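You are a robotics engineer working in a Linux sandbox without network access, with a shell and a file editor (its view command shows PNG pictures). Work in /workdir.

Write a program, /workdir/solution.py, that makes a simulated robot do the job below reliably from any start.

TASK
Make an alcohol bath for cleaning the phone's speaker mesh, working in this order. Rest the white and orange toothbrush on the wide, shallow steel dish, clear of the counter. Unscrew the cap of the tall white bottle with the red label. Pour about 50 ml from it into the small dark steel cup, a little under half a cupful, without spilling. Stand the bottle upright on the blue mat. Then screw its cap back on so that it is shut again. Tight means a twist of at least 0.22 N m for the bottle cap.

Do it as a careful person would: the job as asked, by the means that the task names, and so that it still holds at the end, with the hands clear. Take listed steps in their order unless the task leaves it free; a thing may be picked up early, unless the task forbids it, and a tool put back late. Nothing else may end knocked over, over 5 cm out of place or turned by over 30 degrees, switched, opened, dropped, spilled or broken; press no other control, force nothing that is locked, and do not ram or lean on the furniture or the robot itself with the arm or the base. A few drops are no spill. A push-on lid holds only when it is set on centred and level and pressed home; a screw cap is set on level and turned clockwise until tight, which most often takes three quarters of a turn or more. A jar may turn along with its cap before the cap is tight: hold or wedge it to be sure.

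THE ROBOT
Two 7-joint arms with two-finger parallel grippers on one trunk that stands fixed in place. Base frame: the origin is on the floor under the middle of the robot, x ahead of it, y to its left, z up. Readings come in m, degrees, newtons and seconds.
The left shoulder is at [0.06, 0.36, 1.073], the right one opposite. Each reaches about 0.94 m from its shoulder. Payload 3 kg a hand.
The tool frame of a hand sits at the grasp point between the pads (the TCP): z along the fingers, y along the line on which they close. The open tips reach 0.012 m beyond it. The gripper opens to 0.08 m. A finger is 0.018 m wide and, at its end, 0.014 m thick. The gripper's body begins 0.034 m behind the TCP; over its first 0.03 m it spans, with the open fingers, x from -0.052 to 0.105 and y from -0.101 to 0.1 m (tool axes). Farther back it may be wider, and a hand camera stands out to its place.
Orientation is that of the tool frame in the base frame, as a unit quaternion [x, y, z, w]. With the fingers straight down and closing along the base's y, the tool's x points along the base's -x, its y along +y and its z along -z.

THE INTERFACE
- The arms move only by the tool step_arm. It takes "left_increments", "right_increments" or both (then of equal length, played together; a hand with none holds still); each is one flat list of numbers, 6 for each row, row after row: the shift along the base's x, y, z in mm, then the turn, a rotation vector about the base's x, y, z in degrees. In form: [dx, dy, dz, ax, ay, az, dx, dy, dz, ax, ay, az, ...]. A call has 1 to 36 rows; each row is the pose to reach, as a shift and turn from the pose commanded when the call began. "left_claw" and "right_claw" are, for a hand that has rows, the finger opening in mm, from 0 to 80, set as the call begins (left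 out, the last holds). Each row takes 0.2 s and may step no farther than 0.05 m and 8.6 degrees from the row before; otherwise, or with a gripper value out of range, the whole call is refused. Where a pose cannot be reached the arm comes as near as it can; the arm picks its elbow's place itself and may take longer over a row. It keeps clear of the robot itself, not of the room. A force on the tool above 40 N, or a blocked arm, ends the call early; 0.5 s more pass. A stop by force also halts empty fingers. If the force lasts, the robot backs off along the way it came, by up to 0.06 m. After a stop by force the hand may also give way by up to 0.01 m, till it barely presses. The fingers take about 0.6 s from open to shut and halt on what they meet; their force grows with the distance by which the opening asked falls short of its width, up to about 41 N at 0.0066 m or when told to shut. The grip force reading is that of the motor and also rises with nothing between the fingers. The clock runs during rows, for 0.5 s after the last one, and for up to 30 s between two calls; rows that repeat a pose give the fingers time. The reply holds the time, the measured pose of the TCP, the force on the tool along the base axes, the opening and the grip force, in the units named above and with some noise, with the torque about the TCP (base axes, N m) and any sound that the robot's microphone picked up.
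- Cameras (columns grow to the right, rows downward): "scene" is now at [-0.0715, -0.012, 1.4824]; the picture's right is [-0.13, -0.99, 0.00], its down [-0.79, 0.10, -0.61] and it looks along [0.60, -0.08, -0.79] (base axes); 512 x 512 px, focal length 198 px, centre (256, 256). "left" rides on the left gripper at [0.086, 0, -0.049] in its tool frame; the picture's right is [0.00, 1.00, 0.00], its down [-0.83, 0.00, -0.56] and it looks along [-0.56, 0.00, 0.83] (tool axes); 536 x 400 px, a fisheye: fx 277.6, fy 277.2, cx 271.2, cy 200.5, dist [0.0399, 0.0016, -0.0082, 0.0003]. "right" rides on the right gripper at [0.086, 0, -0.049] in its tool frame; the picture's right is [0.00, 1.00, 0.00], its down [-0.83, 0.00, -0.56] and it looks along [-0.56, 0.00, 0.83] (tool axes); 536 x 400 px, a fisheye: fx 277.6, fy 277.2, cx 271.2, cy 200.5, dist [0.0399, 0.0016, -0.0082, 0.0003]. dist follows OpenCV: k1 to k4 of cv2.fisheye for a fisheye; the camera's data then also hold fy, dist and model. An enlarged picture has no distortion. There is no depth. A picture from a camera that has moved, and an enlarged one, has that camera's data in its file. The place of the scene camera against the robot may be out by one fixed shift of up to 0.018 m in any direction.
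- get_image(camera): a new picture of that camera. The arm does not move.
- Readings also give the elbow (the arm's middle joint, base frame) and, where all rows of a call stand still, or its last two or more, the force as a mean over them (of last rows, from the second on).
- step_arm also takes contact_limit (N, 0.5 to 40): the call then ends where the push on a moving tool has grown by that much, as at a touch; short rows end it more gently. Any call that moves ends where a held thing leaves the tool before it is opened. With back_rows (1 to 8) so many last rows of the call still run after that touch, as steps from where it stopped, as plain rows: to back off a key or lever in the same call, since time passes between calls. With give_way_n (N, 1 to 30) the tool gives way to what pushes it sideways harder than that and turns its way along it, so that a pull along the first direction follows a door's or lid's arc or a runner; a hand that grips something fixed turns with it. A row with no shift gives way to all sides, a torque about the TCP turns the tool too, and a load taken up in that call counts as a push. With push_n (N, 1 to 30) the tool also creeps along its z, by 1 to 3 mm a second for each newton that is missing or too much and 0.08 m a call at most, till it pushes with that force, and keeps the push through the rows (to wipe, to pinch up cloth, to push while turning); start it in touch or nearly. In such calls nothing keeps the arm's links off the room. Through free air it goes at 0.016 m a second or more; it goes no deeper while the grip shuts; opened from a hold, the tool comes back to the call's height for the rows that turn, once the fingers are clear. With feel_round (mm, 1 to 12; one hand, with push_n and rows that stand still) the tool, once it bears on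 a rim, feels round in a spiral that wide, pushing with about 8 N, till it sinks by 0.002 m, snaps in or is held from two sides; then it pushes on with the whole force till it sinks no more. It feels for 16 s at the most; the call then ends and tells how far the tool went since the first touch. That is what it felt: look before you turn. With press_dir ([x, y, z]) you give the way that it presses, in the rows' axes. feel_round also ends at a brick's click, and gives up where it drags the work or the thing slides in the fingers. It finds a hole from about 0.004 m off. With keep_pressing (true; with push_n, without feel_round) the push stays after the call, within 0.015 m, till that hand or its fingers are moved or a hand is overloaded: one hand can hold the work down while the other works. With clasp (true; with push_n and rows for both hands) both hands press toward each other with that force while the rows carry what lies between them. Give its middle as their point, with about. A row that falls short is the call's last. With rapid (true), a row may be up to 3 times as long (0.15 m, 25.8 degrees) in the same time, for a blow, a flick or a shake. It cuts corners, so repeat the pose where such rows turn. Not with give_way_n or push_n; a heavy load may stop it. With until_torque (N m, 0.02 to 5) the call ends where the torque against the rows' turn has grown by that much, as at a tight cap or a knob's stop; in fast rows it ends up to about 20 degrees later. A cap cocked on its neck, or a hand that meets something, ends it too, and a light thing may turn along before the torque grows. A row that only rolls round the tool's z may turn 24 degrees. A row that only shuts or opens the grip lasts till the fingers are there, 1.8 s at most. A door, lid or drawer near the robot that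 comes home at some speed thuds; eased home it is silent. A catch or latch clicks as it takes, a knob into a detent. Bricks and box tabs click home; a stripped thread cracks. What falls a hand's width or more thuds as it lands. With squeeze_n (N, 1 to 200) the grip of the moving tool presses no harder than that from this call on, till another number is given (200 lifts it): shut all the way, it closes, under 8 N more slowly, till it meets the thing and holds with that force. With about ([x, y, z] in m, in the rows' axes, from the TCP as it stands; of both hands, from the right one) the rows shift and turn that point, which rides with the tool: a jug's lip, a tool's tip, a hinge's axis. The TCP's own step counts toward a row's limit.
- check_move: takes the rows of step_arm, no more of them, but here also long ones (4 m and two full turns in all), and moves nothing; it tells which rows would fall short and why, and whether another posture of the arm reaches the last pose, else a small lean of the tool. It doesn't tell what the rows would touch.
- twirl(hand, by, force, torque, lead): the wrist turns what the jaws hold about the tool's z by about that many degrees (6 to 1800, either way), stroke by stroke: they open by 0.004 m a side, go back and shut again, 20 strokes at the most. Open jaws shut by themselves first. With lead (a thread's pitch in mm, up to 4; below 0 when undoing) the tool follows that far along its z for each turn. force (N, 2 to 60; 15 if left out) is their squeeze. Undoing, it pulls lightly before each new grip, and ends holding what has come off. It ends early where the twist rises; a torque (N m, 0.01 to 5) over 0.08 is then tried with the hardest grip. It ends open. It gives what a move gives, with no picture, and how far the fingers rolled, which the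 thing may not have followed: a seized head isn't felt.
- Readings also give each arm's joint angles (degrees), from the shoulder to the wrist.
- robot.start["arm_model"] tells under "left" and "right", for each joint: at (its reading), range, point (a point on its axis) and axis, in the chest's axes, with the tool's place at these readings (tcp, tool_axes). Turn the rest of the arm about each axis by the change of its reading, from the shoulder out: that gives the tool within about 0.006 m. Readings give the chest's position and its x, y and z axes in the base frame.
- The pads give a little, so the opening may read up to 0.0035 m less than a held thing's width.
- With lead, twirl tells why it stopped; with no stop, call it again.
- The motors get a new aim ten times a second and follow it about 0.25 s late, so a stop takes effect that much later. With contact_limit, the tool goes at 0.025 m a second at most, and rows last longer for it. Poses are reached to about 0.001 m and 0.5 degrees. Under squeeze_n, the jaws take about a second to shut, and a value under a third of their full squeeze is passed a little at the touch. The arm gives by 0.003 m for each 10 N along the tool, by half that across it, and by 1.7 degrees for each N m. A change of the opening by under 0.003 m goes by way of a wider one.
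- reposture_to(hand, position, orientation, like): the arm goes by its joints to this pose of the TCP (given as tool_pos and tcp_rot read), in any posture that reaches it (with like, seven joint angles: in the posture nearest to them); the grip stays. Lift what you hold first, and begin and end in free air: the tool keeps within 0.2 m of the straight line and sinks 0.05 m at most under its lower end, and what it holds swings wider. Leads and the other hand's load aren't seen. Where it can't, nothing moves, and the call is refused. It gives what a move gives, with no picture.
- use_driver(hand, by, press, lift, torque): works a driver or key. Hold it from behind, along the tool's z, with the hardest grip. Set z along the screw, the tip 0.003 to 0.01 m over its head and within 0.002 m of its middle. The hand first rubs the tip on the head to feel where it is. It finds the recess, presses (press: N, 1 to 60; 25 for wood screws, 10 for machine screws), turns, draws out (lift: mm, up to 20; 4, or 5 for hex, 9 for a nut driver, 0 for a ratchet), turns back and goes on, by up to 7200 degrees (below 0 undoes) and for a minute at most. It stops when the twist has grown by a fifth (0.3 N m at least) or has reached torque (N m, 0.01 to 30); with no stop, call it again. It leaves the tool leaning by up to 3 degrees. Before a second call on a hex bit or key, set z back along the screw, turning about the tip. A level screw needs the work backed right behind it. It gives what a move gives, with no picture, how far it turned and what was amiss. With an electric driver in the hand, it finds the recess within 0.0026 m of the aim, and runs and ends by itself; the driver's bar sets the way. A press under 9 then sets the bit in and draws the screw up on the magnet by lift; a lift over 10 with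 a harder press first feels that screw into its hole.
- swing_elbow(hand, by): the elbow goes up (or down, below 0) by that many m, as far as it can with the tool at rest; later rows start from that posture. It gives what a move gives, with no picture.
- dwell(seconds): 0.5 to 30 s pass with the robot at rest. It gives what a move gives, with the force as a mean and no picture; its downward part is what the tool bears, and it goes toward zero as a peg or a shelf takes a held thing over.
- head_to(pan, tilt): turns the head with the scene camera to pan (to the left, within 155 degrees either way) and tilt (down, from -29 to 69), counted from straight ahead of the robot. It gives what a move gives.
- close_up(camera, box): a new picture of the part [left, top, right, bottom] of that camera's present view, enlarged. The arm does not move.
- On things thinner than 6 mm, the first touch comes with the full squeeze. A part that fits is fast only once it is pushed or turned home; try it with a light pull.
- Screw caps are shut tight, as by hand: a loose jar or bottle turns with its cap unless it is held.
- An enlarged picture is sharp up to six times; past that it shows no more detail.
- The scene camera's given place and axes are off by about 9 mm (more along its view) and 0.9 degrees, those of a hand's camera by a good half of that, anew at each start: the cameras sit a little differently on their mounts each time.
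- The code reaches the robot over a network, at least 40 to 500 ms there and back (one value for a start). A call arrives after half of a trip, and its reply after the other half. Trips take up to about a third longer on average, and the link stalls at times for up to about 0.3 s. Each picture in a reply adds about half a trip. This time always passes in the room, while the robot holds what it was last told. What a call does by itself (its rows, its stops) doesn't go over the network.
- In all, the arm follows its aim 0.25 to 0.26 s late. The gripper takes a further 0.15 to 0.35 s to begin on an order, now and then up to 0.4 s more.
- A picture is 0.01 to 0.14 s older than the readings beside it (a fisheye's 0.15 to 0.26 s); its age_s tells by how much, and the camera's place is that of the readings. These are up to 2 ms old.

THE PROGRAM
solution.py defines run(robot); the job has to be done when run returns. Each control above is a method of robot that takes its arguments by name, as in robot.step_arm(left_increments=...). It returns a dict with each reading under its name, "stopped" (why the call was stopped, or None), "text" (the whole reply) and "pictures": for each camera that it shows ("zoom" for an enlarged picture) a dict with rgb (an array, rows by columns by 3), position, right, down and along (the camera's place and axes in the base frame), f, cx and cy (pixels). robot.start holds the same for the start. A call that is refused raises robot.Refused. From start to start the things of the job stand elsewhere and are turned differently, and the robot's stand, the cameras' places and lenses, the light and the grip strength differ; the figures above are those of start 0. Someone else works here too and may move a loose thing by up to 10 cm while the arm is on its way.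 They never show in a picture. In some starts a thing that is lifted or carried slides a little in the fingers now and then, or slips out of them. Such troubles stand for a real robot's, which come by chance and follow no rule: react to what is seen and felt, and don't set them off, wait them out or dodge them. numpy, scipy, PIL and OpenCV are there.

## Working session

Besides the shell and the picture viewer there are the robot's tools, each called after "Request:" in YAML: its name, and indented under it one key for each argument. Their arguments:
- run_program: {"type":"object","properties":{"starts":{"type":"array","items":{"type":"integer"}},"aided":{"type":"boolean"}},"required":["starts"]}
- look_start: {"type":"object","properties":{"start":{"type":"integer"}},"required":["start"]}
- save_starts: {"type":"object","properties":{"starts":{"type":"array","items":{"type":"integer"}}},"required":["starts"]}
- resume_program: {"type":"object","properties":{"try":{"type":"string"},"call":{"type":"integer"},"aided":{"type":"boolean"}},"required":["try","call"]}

Start 0 reads:
clock: 0.0
left_tool_pos: [0.6633, 0.1588, 1.16]
left_tcp_rot: [0.0, 1.0, 0.0, 0.0]
left_force: [0.7, -0.6, -0.2]
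left_moment: [-0.02, 0.0, 0.01]
left_gripper_width: 0.0801
left_finger_force: 0.2
left_joint angles: [14.1, 13.8, 4.9, 87.4, -1.2, 78.9, 19.2]
left_elbow: [0.2081, 0.3138, 1.3601]
right_tool_pos: [0.4704, -0.2505, 1.1414]
right_tcp_rot: [0.0, 1.0, 0.0, 0.0]
right_force: [-0.4, 0.3, 0.2]
right_moment: [0.01, -0.02, 0.03]
right_gripper_width: 0.0799
right_finger_force: 0.1
right_joint angles: [6.5, -24.2, 7.3, 132.9, 3.2, 71.1, 12.2]
right_elbow: [0.0023, -0.358, 1.3975]
chest position: [-0.0001, -0.0, 1.073]
chest axes: [[1.0, -0.0002, 0.0], [0.0002, 1.0, 0.0], [0.0, 0.0, 1.0]]
head pan, tilt: [-7.4, 52.5]
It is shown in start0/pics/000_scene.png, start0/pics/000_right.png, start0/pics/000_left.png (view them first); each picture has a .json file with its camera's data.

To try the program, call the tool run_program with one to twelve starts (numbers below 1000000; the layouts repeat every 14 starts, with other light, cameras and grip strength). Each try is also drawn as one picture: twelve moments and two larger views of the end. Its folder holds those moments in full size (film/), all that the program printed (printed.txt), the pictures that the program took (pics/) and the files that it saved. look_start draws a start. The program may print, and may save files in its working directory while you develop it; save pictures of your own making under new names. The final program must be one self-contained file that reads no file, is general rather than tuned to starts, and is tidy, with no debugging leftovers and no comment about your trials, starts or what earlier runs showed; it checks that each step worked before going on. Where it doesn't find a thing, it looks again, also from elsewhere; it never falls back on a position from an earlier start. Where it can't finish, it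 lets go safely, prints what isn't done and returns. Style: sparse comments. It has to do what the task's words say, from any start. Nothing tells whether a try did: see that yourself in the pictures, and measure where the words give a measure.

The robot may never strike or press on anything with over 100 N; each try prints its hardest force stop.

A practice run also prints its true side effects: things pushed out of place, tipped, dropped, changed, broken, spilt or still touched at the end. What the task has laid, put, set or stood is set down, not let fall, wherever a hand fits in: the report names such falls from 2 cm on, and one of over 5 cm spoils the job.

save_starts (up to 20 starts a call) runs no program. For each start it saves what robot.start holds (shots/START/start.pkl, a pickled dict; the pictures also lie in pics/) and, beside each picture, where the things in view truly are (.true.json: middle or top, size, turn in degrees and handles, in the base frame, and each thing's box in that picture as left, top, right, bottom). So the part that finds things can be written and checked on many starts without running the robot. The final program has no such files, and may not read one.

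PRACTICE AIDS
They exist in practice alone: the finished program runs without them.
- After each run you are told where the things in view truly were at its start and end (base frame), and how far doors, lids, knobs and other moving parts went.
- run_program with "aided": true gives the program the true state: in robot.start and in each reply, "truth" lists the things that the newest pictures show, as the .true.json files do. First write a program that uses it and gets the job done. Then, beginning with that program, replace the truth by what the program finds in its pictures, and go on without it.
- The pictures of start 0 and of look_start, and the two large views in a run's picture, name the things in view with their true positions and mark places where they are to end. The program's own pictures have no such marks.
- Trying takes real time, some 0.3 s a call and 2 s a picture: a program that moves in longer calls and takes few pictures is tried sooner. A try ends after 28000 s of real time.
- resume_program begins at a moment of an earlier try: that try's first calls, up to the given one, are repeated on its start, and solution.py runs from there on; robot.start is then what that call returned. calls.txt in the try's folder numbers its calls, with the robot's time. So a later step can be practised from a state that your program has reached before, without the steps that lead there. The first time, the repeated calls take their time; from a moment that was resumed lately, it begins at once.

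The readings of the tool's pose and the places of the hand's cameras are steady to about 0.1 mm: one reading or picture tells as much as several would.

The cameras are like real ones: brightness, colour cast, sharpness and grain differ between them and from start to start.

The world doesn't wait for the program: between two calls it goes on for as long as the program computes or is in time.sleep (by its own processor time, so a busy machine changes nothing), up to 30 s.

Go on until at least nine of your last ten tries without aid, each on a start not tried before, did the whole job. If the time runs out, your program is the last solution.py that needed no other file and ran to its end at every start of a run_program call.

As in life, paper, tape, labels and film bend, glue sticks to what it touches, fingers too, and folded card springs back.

```bash
cd /workdir; ls -laR . | head -50; cat start0/pics/*.json; nproc; free -g; python3 -c "import cv2, scipy, numpy; print(cv2.__version__, scipy.__version__, numpy.__version__)"; pip list 2>/dev/null
```

```text
.:
total 16
drwxr-xr-x  4 agent agent 4096 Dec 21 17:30 .
drwxr-xr-x 22 root  root  4096 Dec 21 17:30 ..
drwxr-xr-x  2 agent agent 4096 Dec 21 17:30 pics
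drwxr-xr-x  3 agent agent 4096 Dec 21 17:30 start0

./pics:
total 8
drwxr-xr-x 2 agent agent 4096 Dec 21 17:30 .
drwxr-xr-x 4 agent agent 4096 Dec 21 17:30 ..

./start0:
total 12
drwxr-xr-x 3 agent agent 4096 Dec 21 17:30 .
drwxr-xr-x 4 agent agent 4096 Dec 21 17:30 ..
drwxr-xr-x 2 agent agent 4096 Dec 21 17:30 pics

./start0/pics:
total 1020
drwxr-xr-x 2 agent agent   4096 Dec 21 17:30 .
drwxr-xr-x 3 agent agent   4096 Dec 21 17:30 ..
-rw-r--r-- 1 agent agent    269 Jan  1  1970 000_left.json
-rw-r--r-- 1 agent agent 321180 Jan  1  1970 000_left.png
-rw-r--r-- 1 agent agent    272 Jan  1  1970 000_right.json
-rw-r--r-- 1 agent agent 319875 Jan  1  1970 000_right.png
-rw-r--r-- 1 agent agent    199 Jan  1  1970 000_scene.json
-rw-r--r-- 1 agent agent 374067 Jan  1  1970 000_scene.png
{"position": [0.5774, 0.159, 1.209], "right": [0.0017, 1.0, 0.0009], "down": [0.8266, -0.002, 0.5627], "along": [0.5627, -0.0003, -0.8266], "f": 277.6, "cx": 271.2, "cy": 200.5, "fy": 277.2, "dist": [0.0399, 0.0016, -0.0082, 0.0003], "model": "fisheye", "age_s": 0.224}{"position": [0.3857, -0.2498, 1.1912], "right": [0.0015, 1.0, 0.001], "down": [0.8268, -0.0017, 0.5624], "along": [0.5624, -0.0001, -0.8268], "f": 277.6, "cx": 271.2, "cy": 200.5, "fy": 277.2, "dist": [0.0399, 0.0016, -0.0082, 0.0003], "model": "fisheye", "age_s": 0.187}{"position": [-0.0715, -0.012, 1.4824], "right": [-0.1285, -0.9917, 0.0], "down": [-0.7871, 0.102, -0.6083], "along": [0.6033, -0.0782, -0.7937], "f": 197.8, "cx": 256.0, "cy": 256.0, "age_s": 0.046}2
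               total        used        free      shared  buff/cache   available
Mem:               3           0           3           0           0           3
Swap:              0           0           0
4.12.0 1.16.1 2.3.5
```

View /workdir/start0/pics/000_scene.png

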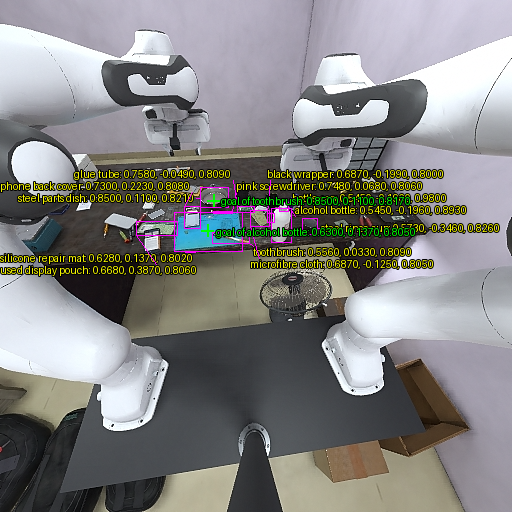

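View /workdir/start0/pics/000_right.png

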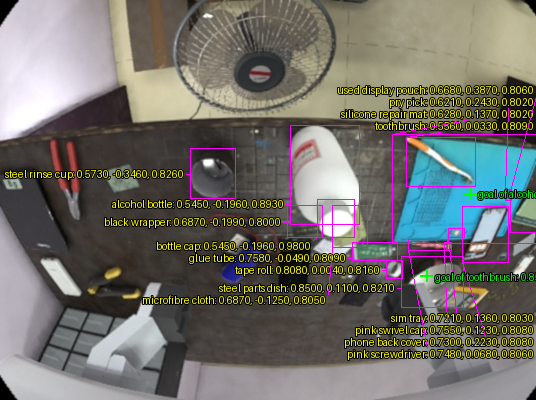

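View /workdir/start0/pics/000_left.png

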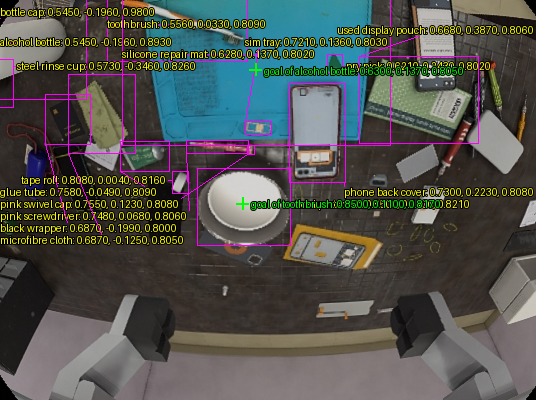

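Request:
save_starts:
  starts: [0,1,2,3,4,5,6,7,8,9,10,11,12,13,14,15,16,17,18,19]

```text
shots/0: start.pkl, pics/000_scene.true.json, pics/000_right.true.json, pics/000_left.true.json
shots/1: start.pkl, pics/000_scene.true.json, pics/000_right.true.json, pics/000_left.true.json
shots/2: start.pkl, pics/000_scene.true.json, pics/000_right.true.json, pics/000_left.true.json
shots/3: start.pkl, pics/000_scene.true.json, pics/000_right.true.json, pics/000_left.true.json
shots/4: start.pkl, pics/000_scene.true.json, pics/000_right.true.json, pics/000_left.true.json
shots/5: start.pkl, pics/000_scene.true.json, pics/000_right.true.json, pics/000_left.true.json
shots/6: start.pkl, pics/000_scene.true.json, pics/000_right.true.json, pics/000_left.true.json
shots/7: start.pkl, pics/000_scene.true.json, pics/000_right.true.json, pics/000_left.true.json
shots/8: start.pkl, pics/000_scene.true.json, pics/000_right.true.json, pics/000_left.true.json
shots/9: start.pkl, pics/000_scene.true.json, pics/000_right.true.json, pics/000_left.true.json
shots/10: start.pkl, pics/000_scene.true.json, pics/000_right.true.json, pics/000_left.true.json
shots/11: start.pkl, pics/000_scene.true.json, pics/000_right.true.json, pics/000_left.true.json
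shots/12: start.pkl, pics/000_scene.true.json, pics/000_right.true.json, pics/000_left.true.json
shots/13: start.pkl, pics/000_scene.true.json, pics/000_right.true.json, pics/000_left.true.json
shots/14: start.pkl, pics/000_scene.true.json, pics/000_right.true.json, pics/000_left.true.json
shots/15: start.pkl, pics/000_scene.true.json, pics/000_right.true.json, pics/000_left.true.json
shots/16: start.pkl, pics/000_scene.true.json, pics/000_right.true.json, pics/000_left.true.json
shots/17: start.pkl, pics/000_scene.true.json, pics/000_right.true.json, pics/000_left.true.json
shots/18: start.pkl, pics/000_scene.true.json, pics/000_right.true.json, pics/000_left.true.json
shots/19: start.pkl, pics/000_scene.true.json, pics/000_right.true.json, pics/000_left.true.json
```

```bash
cd /workdir; ls shots/0 shots/0/pics; cat shots/0/pics/000_scene.true.json; echo; python3 -c "
import pickle
d=pickle.load(open('shots/0/start.pkl','rb'))
for k,v in d.items():
    if k=='pictures':
        for c,p in v.items(): print(c,{a:(b if a!='rgb' else b.shape) for a,b in p.items()})
    else: print(k,':',v)
"
```

```text
shots/0:
pics
start.pkl

shots/0/pics:
000_left.json
000_left.png
000_left.true.json
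000_right.json
000_right.png
000_right.true.json
000_scene.json
000_scene.png
000_scene.true.json
{"time_s": 0.0, "things": [{"name": "toothbrush", "centre": [0.556, 0.033, 0.809], "size": [0.184, 0.018, 0.012], "yaw": -113.0, "tilt": 4, "foot_top_z": [0.801, 0.818], "box": [212, 232, 249, 243]}, {"name": "steel parts dish", "centre": [0.85, 0.11, 0.821], "size": [0.15, 0.146, 0.042], "yaw": -90.0, "tilt": 0, "foot_top_z": [0.8, 0.842], "box": [200, 187, 228, 207]}, {"name": "alcohol bottle", "centre": [0.545, -0.196, 0.893], "size": [0.073, 0.072, 0.186], "yaw": -27.0, "tilt": 0, "foot_top_z": [0.8, 0.986], "box": [271, 208, 291, 242]}, {"name": "steel rinse cup", "centre": [0.573, -0.346, 0.826], "size": [0.064, 0.062, 0.052], "yaw": -151.0, "tilt": 0, "foot_top_z": [0.8, 0.852], "box": [302, 218, 317, 234]}, {"name": "silicone repair mat", "centre": [0.628, 0.137, 0.802], "size": [0.314, 0.225, 0.004], "yaw": -90.0, "tilt": 0, "foot_top_z": [0.8, 0.804], "box": [174, 212, 242, 251]}, {"name": "bottle cap", "centre": [0.545, -0.196, 0.98], "size": [0.033, 0.033, 0.019], "yaw": -27.0, "tilt": 0, "foot_top_z": [0.97, 0.989], "box": [279, 202, 288, 211]}, {"name": "sim tray", "centre": [0.721, 0.136, 0.803], "size": [0.037, 0.018, 0.002], "yaw": -100.0, "tilt": 0, "foot_top_z": [0.802, 0.804]}, {"name": "pink swivel cap", "centre": [0.755, 0.123, 0.808], "moves": "turns", "axis": [-0.13, -0.99, -0.03], "pivot": [0.755, 0.127, 0.808], "now": -0.0, "shut_open": [0.0, 360.0]}, {"name": "phone back cover", "centre": [0.73, 0.223, 0.808], "size": [0.076, 0.156, 0.007], "yaw": 94.0, "tilt": 180, "foot_top_z": [0.804, 0.811], "box": [184, 206, 200, 228]}, {"name": "pry pick", "centre": [0.621, 0.243, 0.802], "size": [0.02, 0.027, 0.001], "yaw": -80.0, "tilt": 0, "foot_top_z": [0.802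, 0.803]}, {"name": "pink screwdriver", "centre": [0.748, 0.068, 0.806], "size": [0.012, 0.012, 0.102], "yaw": 83.0, "tilt": 91, "foot_top_z": [0.799, 0.813], "box": [213, 211, 232, 213]}, {"name": "tape roll", "centre": [0.808, 0.004, 0.816], "size": [0.033, 0.033, 0.014], "yaw": -31.0, "tilt": 90, "foot_top_z": [0.797, 0.835]}, {"name": "black wrapper", "centre": [0.687, -0.199, 0.8], "corners": [[0.726, -0.218, 0.8], [0.715, -0.165, 0.801], [0.648, -0.18, 0.8], [0.659, -0.234, 0.8]], "top_z": 0.801, "box": [267, 213, 274, 222]}, {"name": "glue tube", "centre": [0.758, -0.049, 0.809], "size": [0.045, 0.026, 0.093], "yaw": -165.0, "tilt": 80, "foot_top_z": [0.788, 0.829], "box": [237, 206, 254, 212]}, {"name": "microfibre cloth", "centre": [0.687, -0.125, 0.805], "corners": [[0.746, -0.14, 0.806], [0.723, -0.074, 0.803], [0.625, -0.118, 0.803], [0.641, -0.163, 0.804]], "top_z": 0.811, "box": [250, 210, 269, 226]}, {"name": "used display pouch", "centre": [0.668, 0.387, 0.806], "size": [0.088, 0.174, 0.005], "yaw": 169.0, "tilt": 4, "foot_top_z": [0.8, 0.813], "box": [136, 221, 177, 235]}]}
stopped : None
text : clock: 0.0
left_tool_pos: [0.6633, 0.1588, 1.16]
left_tcp_rot: [0.0, 1.0, 0.0, 0.0]
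left_force: [0.7, -0.6, -0.2]
left_moment: [-0.02, 0.0, 0.01]
left_gripper_width: 0.0801
left_finger_force: 0.2
left_joint angles: [14.1, 13.8, 4.9, 87.4, -1.2, 78.9, 19.2]
left_elbow: [0.2081, 0.3138, 1.3601]
right_tool_pos: [0.4704, -0.2505, 1.1414]
right_tcp_rot: [0.0, 1.0, 0.0, 0.0]
right_force: [-0.4, 0.3, 0.2]
right_moment: [0.01, -0.02, 0.03]
right_gripper_width: 0.0799
right_finger_force: 0.1
right_joint angles: [6.5, -24.2, 7.3, 132.9, 3.2, 71.1, 12.2]
right_elbow: [0.0023, -0.358, 1.3975]
chest position: [-0.0001, -0.0, 1.073]
chest axes: [[1.0, -0.0002, 0.0], [0.0002, 1.0, 0.0], [0.0, 0.0, 1.0]]
head pan, tilt: [-7.4, 52.5]
clock : 0.0
left_tool_pos : [0.6633, 0.1588, 1.16]
left_tcp_rot : [0.0, 1.0, 0.0, 0.0]
left_force : [0.7, -0.6, -0.2]
left_moment : [-0.02, 0.0, 0.01]
left_gripper_width : 0.0801
left_finger_force : 0.2
left_joint angles : [14.1, 13.8, 4.9, 87.4, -1.2, 78.9, 19.2]
left_elbow : [0.2081, 0.3138, 1.3601]
right_tool_pos : [0.4704, -0.2505, 1.1414]
right_tcp_rot : [0.0, 1.0, 0.0, 0.0]
right_force : [-0.4, 0.3, 0.2]
right_moment : [0.01, -0.02, 0.03]
right_gripper_width : 0.0799
right_finger_force : 0.1
right_joint angles : [6.5, -24.2, 7.3, 132.9, 3.2, 71.1, 12.2]
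right_elbow : [0.0023, -0.358, 1.3975]
chest position : [-0.0001, -0.0, 1.073]
chest axes : [[1.0, -0.0002, 0.0], [0.0002, 1.0, 0.0], [0.0, 0.0, 1.0]]
head pan, tilt : [-7.4, 52.5]
scene {'position': array([-0.0715, -0.012 ,  1.4824]), 'right': array([-0.1285, -0.9917,  0.    ]), 'down': array([-0.7871,  0.102 , -0.6083]), 'along': array([ 0.6033, -0.0782, -0.7937]), 'f': 197.8, 'cx': 256.0, 'cy': 256.0, 'age_s': 0.046, 'rgb': (512, 512, 3)}
right {'position': array([ 0.3857, -0.2498,  1.1912]), 'right': array([0.0015, 1.    , 0.001 ]), 'down': array([ 0.8268, -0.0017,  0.5624]), 'along': array([ 5.624e-01, -1.000e-04, -8.268e-01]), 'f': 277.6, 'cx': 271.2, 'cy': 200.5, 'fy': 277.2, 'dist': array([ 0.0399,  0.0016, -0.0082,  0.0003]), 'model': 'fisheye', 'age_s': 0.187, 'rgb': (400, 536, 3)}
left {'position': array([0.5774, 0.159 , 1.209 ]), 'right': array([1.7e-03, 1.0e+00, 9.0e-04]), 'down': array([ 0.8266, -0.002 ,  0.5627]), 'along': array([ 5.627e-01, -3.000e-04, -8.266e-01]), 'f': 277.6, 'cx': 271.2, 'cy': 200.5, 'fy': 277.2, 'dist': array([ 0.0399,  0.0016, -0.0082,  0.0003]), 'model': 'fisheye', 'age_s': 0.224, 'rgb': (400, 536, 3)}
arm_model : {'left': {'at': [14.14, 13.78, 4.94, 87.41, -1.2, 78.85, 19.16], 'range': [[-164.0, 164.0], [-99.0, 99.0], [-164.0, 164.0], [6.0, 174.0], [-164.0, 164.0], [-33.0, 179.0], [-209.0, 119.0]], 'point': [[0.06, 0.36, 0.0], [0.06, 0.36, 0.0], [0.133, 0.3416, 0.3069], [0.2087, 0.3152, 0.2873], [0.5802, 0.1879, 0.2941], [0.5802, 0.1879, 0.2941], [0.6633, 0.159, 0.1871]], 'axis': [[0.0, 0.0, -1.0], [0.2443, 0.9697, 0.0], [-0.231, 0.0582, -0.9712], [0.3245, 0.9457, -0.0205], [-0.9267, 0.3222, 0.1932], [0.3284, 0.9445, 0.0], [-0.0001, 0.0001, 1.0]], 'slides': [False, False, False, False, False, False, False], 'tcp': [0.6633, 0.159, 0.0871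], 'tool_axes': [[-1.0, 0.0002, -0.0001], [0.0002, 1.0, -0.0001], [0.0001, -0.0001, -1.0]]}, 'right': {'at': [6.51, -24.19, 7.33, 132.91, 3.16, 71.14, 12.19], 'range': [[-164.0, 164.0], [-99.0, 99.0], [-164.0, 164.0], [6.0, 174.0], [-164.0, 164.0], [-33.0, 179.0], [-209.0, 119.0]], 'point': [[0.06, -0.36, 0.0], [0.06, -0.36, 0.0], [-0.0686, -0.3747, 0.2883], [0.0043, -0.3558, 0.3218], [0.3846, -0.2691, 0.2755], [0.3846, -0.2691, 0.2755], [0.4706, -0.2505, 0.1685]], 'axis': [[0.0, 0.0, 1.0], [-0.1133, 0.9936, 0.0], [-0.4071, -0.0464, 0.9122], [-0.228, 0.9723, -0.0523], [0.925, 0.1995, -0.3234], [-0.2109, 0.9775, -0.0001], [-0.0002, -0.0001, -1.0]], 'slides': [False, False, False, False, False, False, False], 'tcp': [0.4706, -0.2506, 0.0685], 'tool_axes': [[-1.0, 0.0003, 0.0002], [0.0003, 1.0, -0.0001], [-0.0002, -0.0001, -1.0]]}}
```

```bash
cd /workdir; cat > show_truth.py <<'E'
import json,pickle,sys
for s in range(20):
    T={}
    for c in ['scene','left','right']:
        for t in json.load(open(f'shots/{s}/pics/000_{c}.true.json'))['things']: T[t['name']]=t
    d=pickle.load(open(f'shots/{s}/start.pkl','rb'))
    print('---',s,d['left_tool_pos'],d['right_tool_pos'],d['left_tcp_rot'],d['right_tcp_rot'],d['chest position'],d['head pan, tilt'],d['pictures']['scene']['position'],d['pictures']['scene']['f'])
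    for n in ['toothbrush','steel parts dish','alcohol bottle','bottle cap','steel rinse cup','silicone repair mat']:
        t=T.get(n)
        if t: print('  ',n,t['centre'],t['size'],t['yaw'],t['tilt'],t['foot_top_z'])
        else: print('  ',n,None)
    print('   others',[ (n,t['centre'][:2]) for n,t in T.items() if n not in ['toothbrush','steel parts dish','alcohol bottle','bottle cap','steel rinse cup','silicone repair mat']])
E
python3 show_truth.py
```

```text
--- 0 [0.6633, 0.1588, 1.16] [0.4704, -0.2505, 1.1414] [0.0, 1.0, 0.0, 0.0] [0.0, 1.0, 0.0, 0.0] [-0.0001, -0.0, 1.073] [-7.4, 52.5] [-0.0715 -0.012   1.4824] 197.8
   toothbrush [0.556, 0.033, 0.809] [0.184, 0.018, 0.012] -113.0 4 [0.801, 0.818]
   steel parts dish [0.85, 0.11, 0.821] [0.15, 0.146, 0.042] -90.0 0 [0.8, 0.842]
   alcohol bottle [0.545, -0.196, 0.893] [0.073, 0.072, 0.186] -27.0 0 [0.8, 0.986]
   bottle cap [0.545, -0.196, 0.98] [0.033, 0.033, 0.019] -27.0 0 [0.97, 0.989]
   steel rinse cup [0.573, -0.346, 0.826] [0.064, 0.062, 0.052] -151.0 0 [0.8, 0.852]
   silicone repair mat [0.628, 0.137, 0.802] [0.314, 0.225, 0.004] -90.0 0 [0.8, 0.804]
   others [('sim tray', [0.721, 0.136]), ('pink swivel cap', [0.755, 0.123]), ('phone back cover', [0.73, 0.223]), ('pry pick', [0.621, 0.243]), ('pink screwdriver', [0.748, 0.068]), ('tape roll', [0.808, 0.004]), ('black wrapper', [0.687, -0.199]), ('glue tube', [0.758, -0.049]), ('microfibre cloth', [0.687, -0.125]), ('used display pouch', [0.668, 0.387])]
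--- 1 [0.5526, 0.0886, 1.1575] [0.4857, -0.2698, 1.1667] [0.0, 1.0, 0.0, 0.0] [0.0, 1.0, 0.0, 0.0] [0.0002, 0.0001, 1.0731] [-4.9, 46.3] [-0.0628 -0.0086  1.4929] 254.0
   toothbrush [0.506, 0.033, 0.809] [0.184, 0.018, 0.012] -113.0 4 [0.801, 0.818]
   steel parts dish [0.8, 0.11, 0.821] [0.15, 0.146, 0.042] -90.0 0 [0.8, 0.842]
   alcohol bottle [0.487, -0.173, 0.893] [0.073, 0.072, 0.186] -174.0 0 [0.8, 0.986]
   bottle cap [0.487, -0.173, 0.98] [0.033, 0.033, 0.019] -174.0 0 [0.97, 0.989]
   steel rinse cup [0.53, -0.338, 0.826] [0.064, 0.062, 0.052] 124.0 0 [0.8, 0.852]
   silicone repair mat [0.578, 0.137, 0.802] [0.314, 0.225, 0.004] -90.0 0 [0.8, 0.804]
   others [('sim tray', [0.671, 0.136]), ('pink screwdriver', [0.698, 0.068]), ('pink swivel cap', [0.705, 0.123]), ('pry pick', [0.571, 0.243]), ('phone back cover', [0.68, 0.223]), ('black wrapper', [0.637, -0.199]), ('glue tube', [0.708, -0.049]), ('tape roll', [0.758, 0.004]), ('red lead', [0.676, -0.298]), ('microfibre cloth', [0.638, -0.124])]
--- 2 [0.6111, 0.0483, 1.1411] [0.4647, -0.3882, 1.192] [0.0, 1.0, 0.0, 0.0] [0.0, 1.0, 0.0, 0.0] [-0.0001, -0.0, 1.073] [-4.0, 51.0] [-0.0688 -0.0066  1.485 ] 206.5
   toothbrush [0.506, 0.033, 0.809] [0.184, 0.018, 0.012] -113.0 4 [0.801, 0.818]
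   steel parts dish [0.8, 0.11, 0.821] [0.15, 0.146, 0.042] -90.0 0 [0.8, 0.842]
   alcohol bottle [0.519, -0.372, 0.893] [0.073, 0.072, 0.186] 136.0 0 [0.8, 0.986]
   bottle cap [0.519, -0.372, 0.98] [0.033, 0.033, 0.019] 136.0 0 [0.97, 0.989]
   steel rinse cup [0.679, -0.454, 0.826] [0.064, 0.062, 0.052] -33.0 0 [0.8, 0.852]
   silicone repair mat [0.578, 0.137, 0.802] [0.314, 0.225, 0.004] -90.0 0 [0.8, 0.804]
   others [('pink screwdriver', [0.698, 0.068]), ('sim tray', [0.671, 0.136]), ('pink swivel cap', [0.705, 0.123]), ('tape roll', [0.758, 0.004]), ('glue tube', [0.708, -0.049]), ('microfibre cloth', [0.638, -0.124]), ('phone back cover', [0.68, 0.223]), ('old battery', [0.69, -0.132]), ('pry pick', [0.571, 0.243]), ('camera module', [0.675, -0.149])]
--- 3 [0.5538, 0.1289, 1.1595] [0.4307, -0.3314, 1.1175] [0.0, 1.0, 0.0, 0.0] [0.0, 1.0, 0.0, 0.0] [-0.0001, -0.0, 1.0729] [-17.3, 46.7] [-0.0676 -0.03    1.4922] 195.3
   toothbrush [0.556, -0.017, 0.809] [0.184, 0.018, 0.012] -113.0 4 [0.801, 0.818]
   steel parts dish [0.85, 0.06, 0.821] [0.15, 0.146, 0.042] -90.0 0 [0.8, 0.842]
   alcohol bottle [0.621, -0.279, 0.893] [0.073, 0.072, 0.186] 34.0 0 [0.8, 0.986]
   bottle cap [0.621, -0.279, 0.98] [0.033, 0.033, 0.019] 34.0 0 [0.97, 0.989]
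   steel rinse cup [0.684, -0.479, 0.826] [0.064, 0.062, 0.052] 179.0 0 [0.8, 0.852]
   silicone repair mat [0.628, 0.087, 0.802] [0.314, 0.225, 0.004] -90.0 0 [0.8, 0.804]
   others [('pry pick', [0.621, 0.193]), ('sim tray', [0.721, 0.086]), ('phone back cover', [0.73, 0.173]), ('opened phone', [0.569, 0.34]), ('pink swivel cap', [0.755, 0.073]), ('pink screwdriver', [0.748, 0.018]), ('black wrapper', [0.687, -0.249]), ('used display pouch', [0.668, 0.337]), ('red lead', [0.726, -0.348]), ('microfibre cloth', [0.687, -0.175])]
--- 4 [0.6329, 0.1559, 1.186] [0.4798, -0.2721, 1.1884] [0.0, 1.0, 0.0, 0.0] [0.0, 1.0, 0.0, 0.0] [-0.0001, -0.0001, 1.0729] [-7.1, 37.3] [-0.0537 -0.0137  1.5096] 263.7
   toothbrush [0.506, 0.033, 0.809] [0.184, 0.018, 0.012] -113.0 4 [0.801, 0.818]
   steel parts dish [0.8, 0.11, 0.821] [0.15, 0.146, 0.042] -90.0 0 [0.8, 0.842]
   alcohol bottle [0.535, -0.125, 0.893] [0.073, 0.072, 0.186] 84.0 0 [0.8, 0.986]
   bottle cap [0.535, -0.125, 0.98] [0.033, 0.033, 0.019] 84.0 0 [0.97, 0.989]
   steel rinse cup [0.517, -0.384, 0.826] [0.064, 0.062, 0.052] -152.0 0 [0.8, 0.852]
   silicone repair mat [0.578, 0.137, 0.802] [0.314, 0.225, 0.004] -90.0 0 [0.8, 0.804]
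   others [('sim tray', [0.671, 0.136]), ('pink swivel cap', [0.705, 0.123]), ('phone back cover', [0.68, 0.223]), ('pink screwdriver', [0.698, 0.068]), ('pry pick', [0.571, 0.243]), ('tape roll', [0.758, 0.004]), ('black wrapper', [0.637, -0.199]), ('red lead', [0.676, -0.298]), ('glue tube', [0.708, -0.049]), ('microfibre cloth', [0.637, -0.125])]
--- 5 [0.5783, 0.1007, 1.1693] [0.4092, -0.3623, 1.1614] [0.0, 1.0, 0.0, 0.0] [0.0, 1.0, 0.0, 0.0] [0.0, -0.0001, 1.073] [-8.2, 53.3] [-0.0727 -0.013   1.4811] 259.1
   toothbrush [0.456, 0.033, 0.809] [0.184, 0.018, 0.012] -113.0 4 [0.801, 0.818]
   steel parts dish [0.75, 0.11, 0.821] [0.15, 0.146, 0.042] -90.0 0 [0.8, 0.842]
   alcohol bottle [0.467, -0.353, 0.893] [0.073, 0.072, 0.186] -1.0 0 [0.8, 0.986]
   bottle cap [0.467, -0.353, 0.98] [0.033, 0.033, 0.019] -1.0 0 [0.97, 0.989]
   steel rinse cup [0.57, -0.446, 0.826] [0.064, 0.062, 0.052] 126.0 0 [0.8, 0.852]
   silicone repair mat [0.528, 0.137, 0.802] [0.314, 0.225, 0.004] -90.0 0 [0.8, 0.804]
   others [('pink swivel cap', [0.655, 0.123]), ('pink screwdriver', [0.648, 0.068]), ('sim tray', [0.621, 0.136]), ('phone back cover', [0.63, 0.223]), ('tape roll', [0.708, 0.004]), ('pry pick', [0.521, 0.243]), ('glue tube', [0.658, -0.049]), ('main board', [0.5, -0.53]), ('red lead', [0.626, -0.298]), ('microfibre cloth', [0.587, -0.125])]
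--- 6 [0.6813, 0.1192, 1.1506] [0.5228, -0.3691, 1.1531] [0.0, 1.0, 0.0, 0.0] [0.0, 1.0, 0.0, 0.0] [-0.0, -0.0002, 1.073] [-4.9, 51.7] [-0.0699 -0.008   1.4836] 226.8
   toothbrush [0.506, -0.017, 0.809] [0.184, 0.018, 0.012] -113.0 4 [0.801, 0.818]
   steel parts dish [0.8, 0.06, 0.821] [0.15, 0.146, 0.042] -90.0 0 [0.8, 0.842]
   alcohol bottle [0.553, -0.226, 0.893] [0.073, 0.072, 0.186] 9.0 0 [0.8, 0.986]
   bottle cap [0.553, -0.226, 0.98] [0.033, 0.033, 0.019] 9.0 0 [0.97, 0.989]
   steel rinse cup [0.56, -0.355, 0.826] [0.064, 0.062, 0.052] -60.0 0 [0.8, 0.852]
   silicone repair mat [0.578, 0.087, 0.802] [0.314, 0.225, 0.004] -90.0 0 [0.8, 0.804]
   others [('pink swivel cap', [0.705, 0.073]), ('phone back cover', [0.68, 0.173]), ('sim card', [0.671, 0.087]), ('sim tray', [0.671, 0.086]), ('pink screwdriver', [0.698, 0.018]), ('pry pick', [0.571, 0.193]), ('red lead', [0.676, -0.348]), ('tape roll', [0.758, -0.046]), ('black wrapper', [0.637, -0.249]), ('battery pack', [0.726, -0.376])]
--- 7 [0.5875, 0.0366, 1.2271] [0.5086, -0.4535, 1.1328] [0.0, 1.0, 0.0, 0.0] [0.0, 1.0, 0.0, -0.001] [0.0, 0.0, 1.0732] [-6.5, 38.6] [-0.0547 -0.0124  1.5073] 197.5
   toothbrush [0.506, -0.017, 0.809] [0.184, 0.018, 0.012] -113.0 4 [0.801, 0.818]
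   steel parts dish [0.8, 0.06, 0.821] [0.15, 0.146, 0.042] -90.0 0 [0.8, 0.842]
   alcohol bottle [0.501, -0.328, 0.893] [0.073, 0.072, 0.186] 71.0 0 [0.8, 0.986]
   bottle cap [0.501, -0.328, 0.98] [0.033, 0.033, 0.019] 71.0 0 [0.97, 0.989]
   steel rinse cup [0.594, -0.492, 0.826] [0.064, 0.062, 0.052] -153.0 0 [0.8, 0.852]
   silicone repair mat [0.578, 0.087, 0.802] [0.314, 0.225, 0.004] -90.0 0 [0.8, 0.804]
   others [('main board', [0.55, -0.58]), ('red lead', [0.676, -0.348]), ('battery pack', [0.726, -0.376]), ('black wrapper', [0.637, -0.249]), ('short lead', [0.732, -0.333]), ('pliers', [0.55, -0.708]), ('sim tray', [0.671, 0.086]), ('pink screwdriver', [0.698, 0.018]), ('pink swivel cap', [0.705, 0.073]), ('camera module', [0.675, -0.199])]
--- 8 [0.6138, 0.1986, 1.1867] [0.5078, -0.3047, 1.1375] [0.0, 1.0, 0.0, 0.0] [0.0, 1.0, 0.0, 0.0] [0.0, -0.0001, 1.073] [1.1, 48.1] [-0.0647  0.002   1.4898] 236.4
   toothbrush [0.506, 0.033, 0.809] [0.184, 0.018, 0.012] -113.0 4 [0.801, 0.818]
   steel parts dish [0.8, 0.11, 0.821] [0.15, 0.146, 0.042] -90.0 0 [0.8, 0.842]
   alcohol bottle [0.516, -0.173, 0.893] [0.073, 0.072, 0.186] -114.0 0 [0.8, 0.986]
   bottle cap [0.516, -0.173, 0.98] [0.033, 0.033, 0.019] -114.0 0 [0.97, 0.989]
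   steel rinse cup [0.494, -0.304, 0.826] [0.064, 0.062, 0.052] 15.0 0 [0.8, 0.852]
   silicone repair mat [0.578, 0.137, 0.802] [0.314, 0.225, 0.004] -90.0 0 [0.8, 0.804]
   others [('speaker mesh', [0.494, -0.304]), ('red lead', [0.676, -0.298]), ('black wrapper', [0.637, -0.199]), ('phone back cover', [0.68, 0.223]), ('pry pick', [0.571, 0.243]), ('battery pack', [0.725, -0.326]), ('sim tray', [0.671, 0.136]), ('pink swivel cap', [0.705, 0.123]), ('microfibre cloth', [0.637, -0.125]), ('camera module', [0.675, -0.149])]
--- 9 [0.5556, 0.1528, 1.178] [0.5683, -0.3606, 1.2019] [0.0, 1.0, 0.0, 0.0] [0.0, 1.0, 0.0, 0.0] [0.0002, -0.0001, 1.073] [-2.7, 46.5] [-0.0628 -0.0047  1.4926] 245.7
   toothbrush [0.556, 0.033, 0.809] [0.184, 0.018, 0.012] -113.0 4 [0.801, 0.818]
   steel parts dish [0.85, 0.11, 0.821] [0.15, 0.146, 0.042] -90.0 0 [0.8, 0.842]
   alcohol bottle [0.571, -0.182, 0.893] [0.073, 0.072, 0.186] 39.0 0 [0.8, 0.986]
   bottle cap [0.571, -0.182, 0.98] [0.033, 0.033, 0.019] 39.0 0 [0.97, 0.989]
   steel rinse cup [0.588, -0.412, 0.826] [0.064, 0.062, 0.052] -75.0 0 [0.8, 0.852]
   silicone repair mat [0.628, 0.137, 0.802] [0.314, 0.225, 0.004] -90.0 0 [0.8, 0.804]
   others [('pry pick', [0.621, 0.243]), ('sim tray', [0.721, 0.136]), ('phone back cover', [0.73, 0.223]), ('pink swivel cap', [0.755, 0.123]), ('pink screwdriver', [0.748, 0.068]), ('red lead', [0.726, -0.298]), ('main board', [0.6, -0.53]), ('opened phone', [0.569, 0.39]), ('battery pack', [0.776, -0.326]), ('black wrapper', [0.687, -0.199])]
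--- 10 [0.3336, 0.0395, 1.1605] [0.5446, -0.2952, 1.1586] [0.0, 1.0, 0.0, 0.0] [0.0, 1.0, 0.0, 0.0] [0.0001, -0.0, 1.0731] [-6.9, 39.8] [-0.056  -0.0131  1.5049] 236.0
   toothbrush [0.556, 0.033, 0.809] [0.184, 0.018, 0.012] -113.0 4 [0.801, 0.818]
   steel parts dish [0.85, 0.11, 0.821] [0.15, 0.146, 0.042] -90.0 0 [0.8, 0.842]
   alcohol bottle [0.597, -0.227, 0.893] [0.073, 0.072, 0.186] 112.0 0 [0.8, 0.986]
   bottle cap [0.597, -0.227, 0.98] [0.033, 0.033, 0.019] 112.0 0 [0.97, 0.989]
   steel rinse cup [0.538, -0.451, 0.826] [0.064, 0.062, 0.052] 113.0 0 [0.8, 0.852]
   silicone repair mat [0.628, 0.137, 0.802] [0.314, 0.225, 0.004] -90.0 0 [0.8, 0.804]
   others [('speaker mesh', [0.538, -0.451]), ('red lead', [0.726, -0.298]), ('black wrapper', [0.687, -0.199]), ('microfibre cloth', [0.688, -0.124]), ('battery pack', [0.776, -0.326]), ('main board', [0.6, -0.53]), ('old battery', [0.74, -0.132]), ('teal phone', [0.806, -0.214])]
--- 11 [0.529, 0.0288, 1.1855] [0.4728, -0.3182, 1.1363] [0.0, 1.0, 0.0, 0.0] [0.0, 1.0, 0.0, 0.0] [0.0001, -0.0, 1.0728] [-9.8, 51.0] [-0.0699 -0.0162  1.4848] 201.3
   toothbrush [0.506, -0.017, 0.809] [0.184, 0.018, 0.012] -113.0 4 [0.801, 0.818]
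   steel parts dish [0.8, 0.06, 0.821] [0.15, 0.146, 0.042] -90.0 0 [0.8, 0.842]
   alcohol bottle [0.549, -0.292, 0.893] [0.073, 0.072, 0.186] -131.0 0 [0.8, 0.986]
   bottle cap [0.549, -0.292, 0.98] [0.033, 0.033, 0.019] -131.0 0 [0.97, 0.989]
   steel rinse cup [0.655, -0.516, 0.826] [0.064, 0.062, 0.052] 70.0 0 [0.8, 0.852]
   silicone repair mat [0.578, 0.087, 0.802] [0.314, 0.225, 0.004] -90.0 0 [0.8, 0.804]
   others [('black wrapper', [0.637, -0.249]), ('red lead', [0.676, -0.348]), ('microfibre cloth', [0.638, -0.174]), ('camera module', [0.675, -0.199]), ('sim tray', [0.671, 0.086]), ('pink screwdriver', [0.698, 0.018]), ('battery pack', [0.726, -0.376]), ('pink swivel cap', [0.705, 0.073]), ('pry pick', [0.571, 0.193]), ('old battery', [0.69, -0.182])]
--- 12 [0.6264, 0.1891, 1.1903] [0.5237, -0.3064, 1.1974] [0.0, 1.0, 0.0, 0.0] [0.0, 1.0, 0.0, 0.0] [-0.0, -0.0001, 1.073] [-5.3, 37.6] [-0.0535 -0.0102  1.5092] 255.0
   toothbrush [0.506, 0.033, 0.809] [0.184, 0.018, 0.012] -113.0 4 [0.801, 0.818]
   steel parts dish [0.8, 0.11, 0.821] [0.15, 0.146, 0.042] -90.0 0 [0.8, 0.842]
   alcohol bottle [0.517, -0.193, 0.893] [0.073, 0.072, 0.186] -111.0 0 [0.8, 0.986]
   bottle cap [0.517, -0.193, 0.98] [0.033, 0.033, 0.019] -111.0 0 [0.97, 0.989]
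   steel rinse cup [0.59, -0.432, 0.826] [0.064, 0.062, 0.052] 87.0 0 [0.8, 0.852]
   silicone repair mat [0.578, 0.137, 0.802] [0.314, 0.225, 0.004] -90.0 0 [0.8, 0.804]
   others [('phone back cover', [0.68, 0.223]), ('sim tray', [0.671, 0.136]), ('pry pick', [0.571, 0.243]), ('pink swivel cap', [0.705, 0.123]), ('pink screwdriver', [0.698, 0.068]), ('red lead', [0.676, -0.298]), ('black wrapper', [0.637, -0.199]), ('used display pouch', [0.618, 0.387]), ('battery pack', [0.725, -0.326]), ('lead connector', [0.704, -0.264])]
--- 13 [0.4821, 0.0536, 1.2217] [0.4441, -0.2684, 1.1464] [0.0, 1.0, 0.0, 0.0] [0.0, 1.0, 0.0, 0.0] [-0.0, 0.0002, 1.073] [-8.2, 51.9] [-0.0708 -0.0135  1.4834] 266.3
   toothbrush [0.456, 0.033, 0.809] [0.184, 0.018, 0.012] -113.0 4 [0.801, 0.818]
   steel parts dish [0.75, 0.11, 0.821] [0.15, 0.146, 0.042] -90.0 0 [0.8, 0.842]
   alcohol bottle [0.495, -0.188, 0.893] [0.073, 0.072, 0.186] 132.0 0 [0.8, 0.986]
   bottle cap [0.495, -0.188, 0.98] [0.033, 0.033, 0.019] 132.0 0 [0.97, 0.989]
   steel rinse cup [0.521, -0.449, 0.826] [0.064, 0.062, 0.052] 175.0 0 [0.8, 0.852]
   silicone repair mat [0.528, 0.137, 0.802] [0.314, 0.225, 0.004] -90.0 0 [0.8, 0.804]
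   others [('black wrapper', [0.587, -0.199]), ('red lead', [0.626, -0.298]), ('microfibre cloth', [0.587, -0.125]), ('camera module', [0.625, -0.149]), ('battery pack', [0.675, -0.326]), ('short lead', [0.682, -0.283]), ('old battery', [0.64, -0.132]), ('teal phone', [0.706, -0.214]), ('main board', [0.5, -0.53]), ('sim tray', [0.621, 0.136])]
--- 14 [0.52, 0.1066, 1.1234] [0.574, -0.2874, 1.2251] [0.0, 1.0, 0.0, 0.0] [0.0, 1.0, 0.0, 0.0] [0.0001, -0.0001, 1.0729] [1.7, 42.6] [-0.0582  0.0031  1.4998] 248.5
   toothbrush [0.556, 0.033, 0.809] [0.184, 0.018, 0.012] -113.0 4 [0.801, 0.818]
   steel parts dish [0.85, 0.11, 0.821] [0.15, 0.146, 0.042] -90.0 0 [0.8, 0.842]
   alcohol bottle [0.545, -0.196, 0.893] [0.073, 0.072, 0.186] -27.0 0 [0.8, 0.986]
   bottle cap [0.545, -0.196, 0.98] [0.033, 0.033, 0.019] -27.0 0 [0.97, 0.989]
   steel rinse cup [0.573, -0.346, 0.826] [0.064, 0.062, 0.052] -151.0 0 [0.8, 0.852]
   silicone repair mat [0.628, 0.137, 0.802] [0.314, 0.225, 0.004] -90.0 0 [0.8, 0.804]
   others [('pry pick', [0.621, 0.243]), ('sim tray', [0.721, 0.136]), ('pink screwdriver', [0.748, 0.068]), ('pink swivel cap', [0.755, 0.123]), ('phone back cover', [0.73, 0.223]), ('glue tube', [0.758, -0.049]), ('opened phone', [0.569, 0.39]), ('microfibre cloth', [0.688, -0.124]), ('tape roll', [0.808, 0.004]), ('red lead', [0.726, -0.298])]
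--- 15 [0.6176, 0.2129, 1.1398] [0.5002, -0.246, 1.126] [0.0, 1.0, 0.0, 0.0] [0.0, 1.0, 0.0, 0.0] [0.0, -0.0001, 1.0731] [-4.7, 49.8] [-0.0673 -0.008   1.4869] 224.3
   toothbrush [0.506, 0.033, 0.809] [0.184, 0.018, 0.012] -113.0 4 [0.801, 0.818]
   steel parts dish [0.8, 0.11, 0.821] [0.15, 0.146, 0.042] -90.0 0 [0.8, 0.842]
   alcohol bottle [0.487, -0.173, 0.893] [0.073, 0.072, 0.186] -174.0 0 [0.8, 0.986]
   bottle cap [0.487, -0.173, 0.98] [0.033, 0.033, 0.019] -174.0 0 [0.97, 0.989]
   steel rinse cup [0.53, -0.338, 0.826] [0.064, 0.062, 0.052] 124.0 0 [0.8, 0.852]
   silicone repair mat [0.578, 0.137, 0.802] [0.314, 0.225, 0.004] -90.0 0 [0.8, 0.804]
   others [('speaker mesh', [0.53, -0.338]), ('phone back cover', [0.68, 0.223]), ('pry pick', [0.571, 0.243]), ('sim tray', [0.671, 0.136]), ('pink swivel cap', [0.705, 0.123]), ('black wrapper', [0.637, -0.199]), ('pink screwdriver', [0.698, 0.068]), ('red lead', [0.676, -0.298]), ('microfibre cloth', [0.637, -0.125]), ('used display pouch', [0.618, 0.387])]
--- 16 [0.3343, 0.0335, 1.1473] [0.449, -0.3781, 1.138] [0.0, 1.0, 0.0, 0.0] [0.0, 1.0, 0.0, 0.0] [0.0001, -0.0003, 1.073] [-9.5, 49.5] [-0.0679 -0.0162  1.4874] 257.0
   toothbrush [0.506, 0.033, 0.809] [0.184, 0.018, 0.012] -113.0 4 [0.801, 0.818]
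   steel parts dish [0.8, 0.11, 0.821] [0.15, 0.146, 0.042] -90.0 0 [0.8, 0.842]
   alcohol bottle [0.519, -0.372, 0.893] [0.073, 0.072, 0.186] 136.0 0 [0.8, 0.986]
   bottle cap [0.519, -0.372, 0.98] [0.033, 0.033, 0.019] 136.0 0 [0.97, 0.989]
   steel rinse cup [0.679, -0.454, 0.826] [0.064, 0.062, 0.052] -33.0 0 [0.8, 0.852]
   silicone repair mat [0.578, 0.137, 0.802] [0.314, 0.225, 0.004] -90.0 0 [0.8, 0.804]
   others [('main board', [0.55, -0.53]), ('red lead', [0.676, -0.298]), ('black wrapper', [0.637, -0.199]), ('battery pack', [0.725, -0.326]), ('pliers', [0.549, -0.658])]
--- 17 [0.484, 0.0315, 1.1719] [0.4361, -0.353, 1.135] [0.0, 1.0, 0.0, 0.0] [0.0, 1.0, 0.0, 0.0] [0.0001, -0.0, 1.073] [-11.9, 47.6] [-0.0662 -0.0206  1.4907] 209.7
   toothbrush [0.556, -0.017, 0.809] [0.184, 0.018, 0.012] -113.0 4 [0.801, 0.818]
   steel parts dish [0.85, 0.06, 0.821] [0.15, 0.146, 0.042] -90.0 0 [0.8, 0.842]
   alcohol bottle [0.621, -0.279, 0.893] [0.073, 0.072, 0.186] 34.0 0 [0.8, 0.986]
   bottle cap [0.621, -0.279, 0.98] [0.033, 0.033, 0.019] 34.0 0 [0.97, 0.989]
   steel rinse cup [0.684, -0.479, 0.826] [0.064, 0.062, 0.052] 179.0 0 [0.8, 0.852]
   silicone repair mat [0.628, 0.087, 0.802] [0.314, 0.225, 0.004] -90.0 0 [0.8, 0.804]
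   others [('pry pick', [0.621, 0.193]), ('black wrapper', [0.687, -0.249]), ('main board', [0.6, -0.58]), ('red lead', [0.726, -0.348]), ('sim tray', [0.721, 0.086])]
--- 18 [0.592, 0.1824, 1.1215] [0.4579, -0.2858, 1.2075] [0.0, 1.0, 0.0, 0.0] [0.0, 1.0, 0.0, 0.0] [0.0001, -0.0, 1.0729] [-5.0, 42.9] [-0.0589 -0.0092  1.4991] 261.4
   toothbrush [0.506, 0.033, 0.809] [0.184, 0.018, 0.012] -113.0 4 [0.801, 0.818]
   steel parts dish [0.8, 0.11, 0.821] [0.15, 0.146, 0.042] -90.0 0 [0.8, 0.842]
   alcohol bottle [0.535, -0.125, 0.893] [0.073, 0.072, 0.186] 84.0 0 [0.8, 0.986]
   bottle cap [0.535, -0.125, 0.98] [0.033, 0.033, 0.019] 84.0 0 [0.97, 0.989]
   steel rinse cup [0.517, -0.384, 0.826] [0.064, 0.062, 0.052] -152.0 0 [0.8, 0.852]
   silicone repair mat [0.578, 0.137, 0.802] [0.314, 0.225, 0.004] -90.0 0 [0.8, 0.804]
   others [('pry pick', [0.571, 0.243]), ('phone back cover', [0.68, 0.223]), ('sim tray', [0.671, 0.136]), ('pink swivel cap', [0.705, 0.123]), ('pink screwdriver', [0.698, 0.068]), ('used display pouch', [0.618, 0.387]), ('opened phone', [0.519, 0.39]), ('tape roll', [0.758, 0.004]), ('lens blister', [0.762, 0.343]), ('spare camera lens', [0.767, 0.343])]
--- 19 [0.4852, -0.0076, 1.1532] [0.505, -0.3986, 1.1308] [0.0, 1.0, 0.0, 0.0] [0.0, 1.0, 0.0, 0.0] [0.0001, 0.0001, 1.0728] [-3.6, 49.3] [-0.0665 -0.0061  1.4877] 235.4
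   toothbrush [0.456, 0.033, 0.809] [0.184, 0.018, 0.012] -113.0 4 [0.801, 0.818]
   steel parts dish [0.75, 0.11, 0.821] [0.15, 0.146, 0.042] -90.0 0 [0.8, 0.842]
   alcohol bottle [0.467, -0.353, 0.893] [0.073, 0.072, 0.186] -1.0 0 [0.8, 0.986]
   bottle cap [0.467, -0.353, 0.98] [0.033, 0.033, 0.019] -1.0 0 [0.97, 0.989]
   steel rinse cup [0.57, -0.446, 0.826] [0.064, 0.062, 0.052] 126.0 0 [0.8, 0.852]
   silicone repair mat [0.528, 0.137, 0.802] [0.314, 0.225, 0.004] -90.0 0 [0.8, 0.804]
   others [('main board', [0.5, -0.53]), ('red lead', [0.626, -0.298]), ('battery pack', [0.676, -0.326]), ('microfibre cloth', [0.588, -0.124]), ('glue tube', [0.658, -0.049]), ('short lead', [0.682, -0.283]), ('pink screwdriver', [0.648, 0.068]), ('black wrapper', [0.587, -0.199]), ('camera module', [0.625, -0.149]), ('sim tray', [0.621, 0.136])]
```

```bash
cd /workdir; mkdir -p v; python3 -c "
import cv2,numpy as np
for c in ['left','right']:
    ims=[cv2.imread(f'shots/{s}/pics/000_{c}.png') for s in range(12)]
    cv2.imwrite(f'v/{c}_all.png',np.vstack([np.hstack(ims[i*3:i*3+3]) for i in range(4)]))
ims=[cv2.imread(f'shots/{s}/pics/000_scene.png') for s in range(12)]
cv2.imwrite(f'v/scene_all.png',np.vstack([np.hstack(ims[i*4:i*4+4]) for i in range(3)]))
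"
```

```text
(no output)
```

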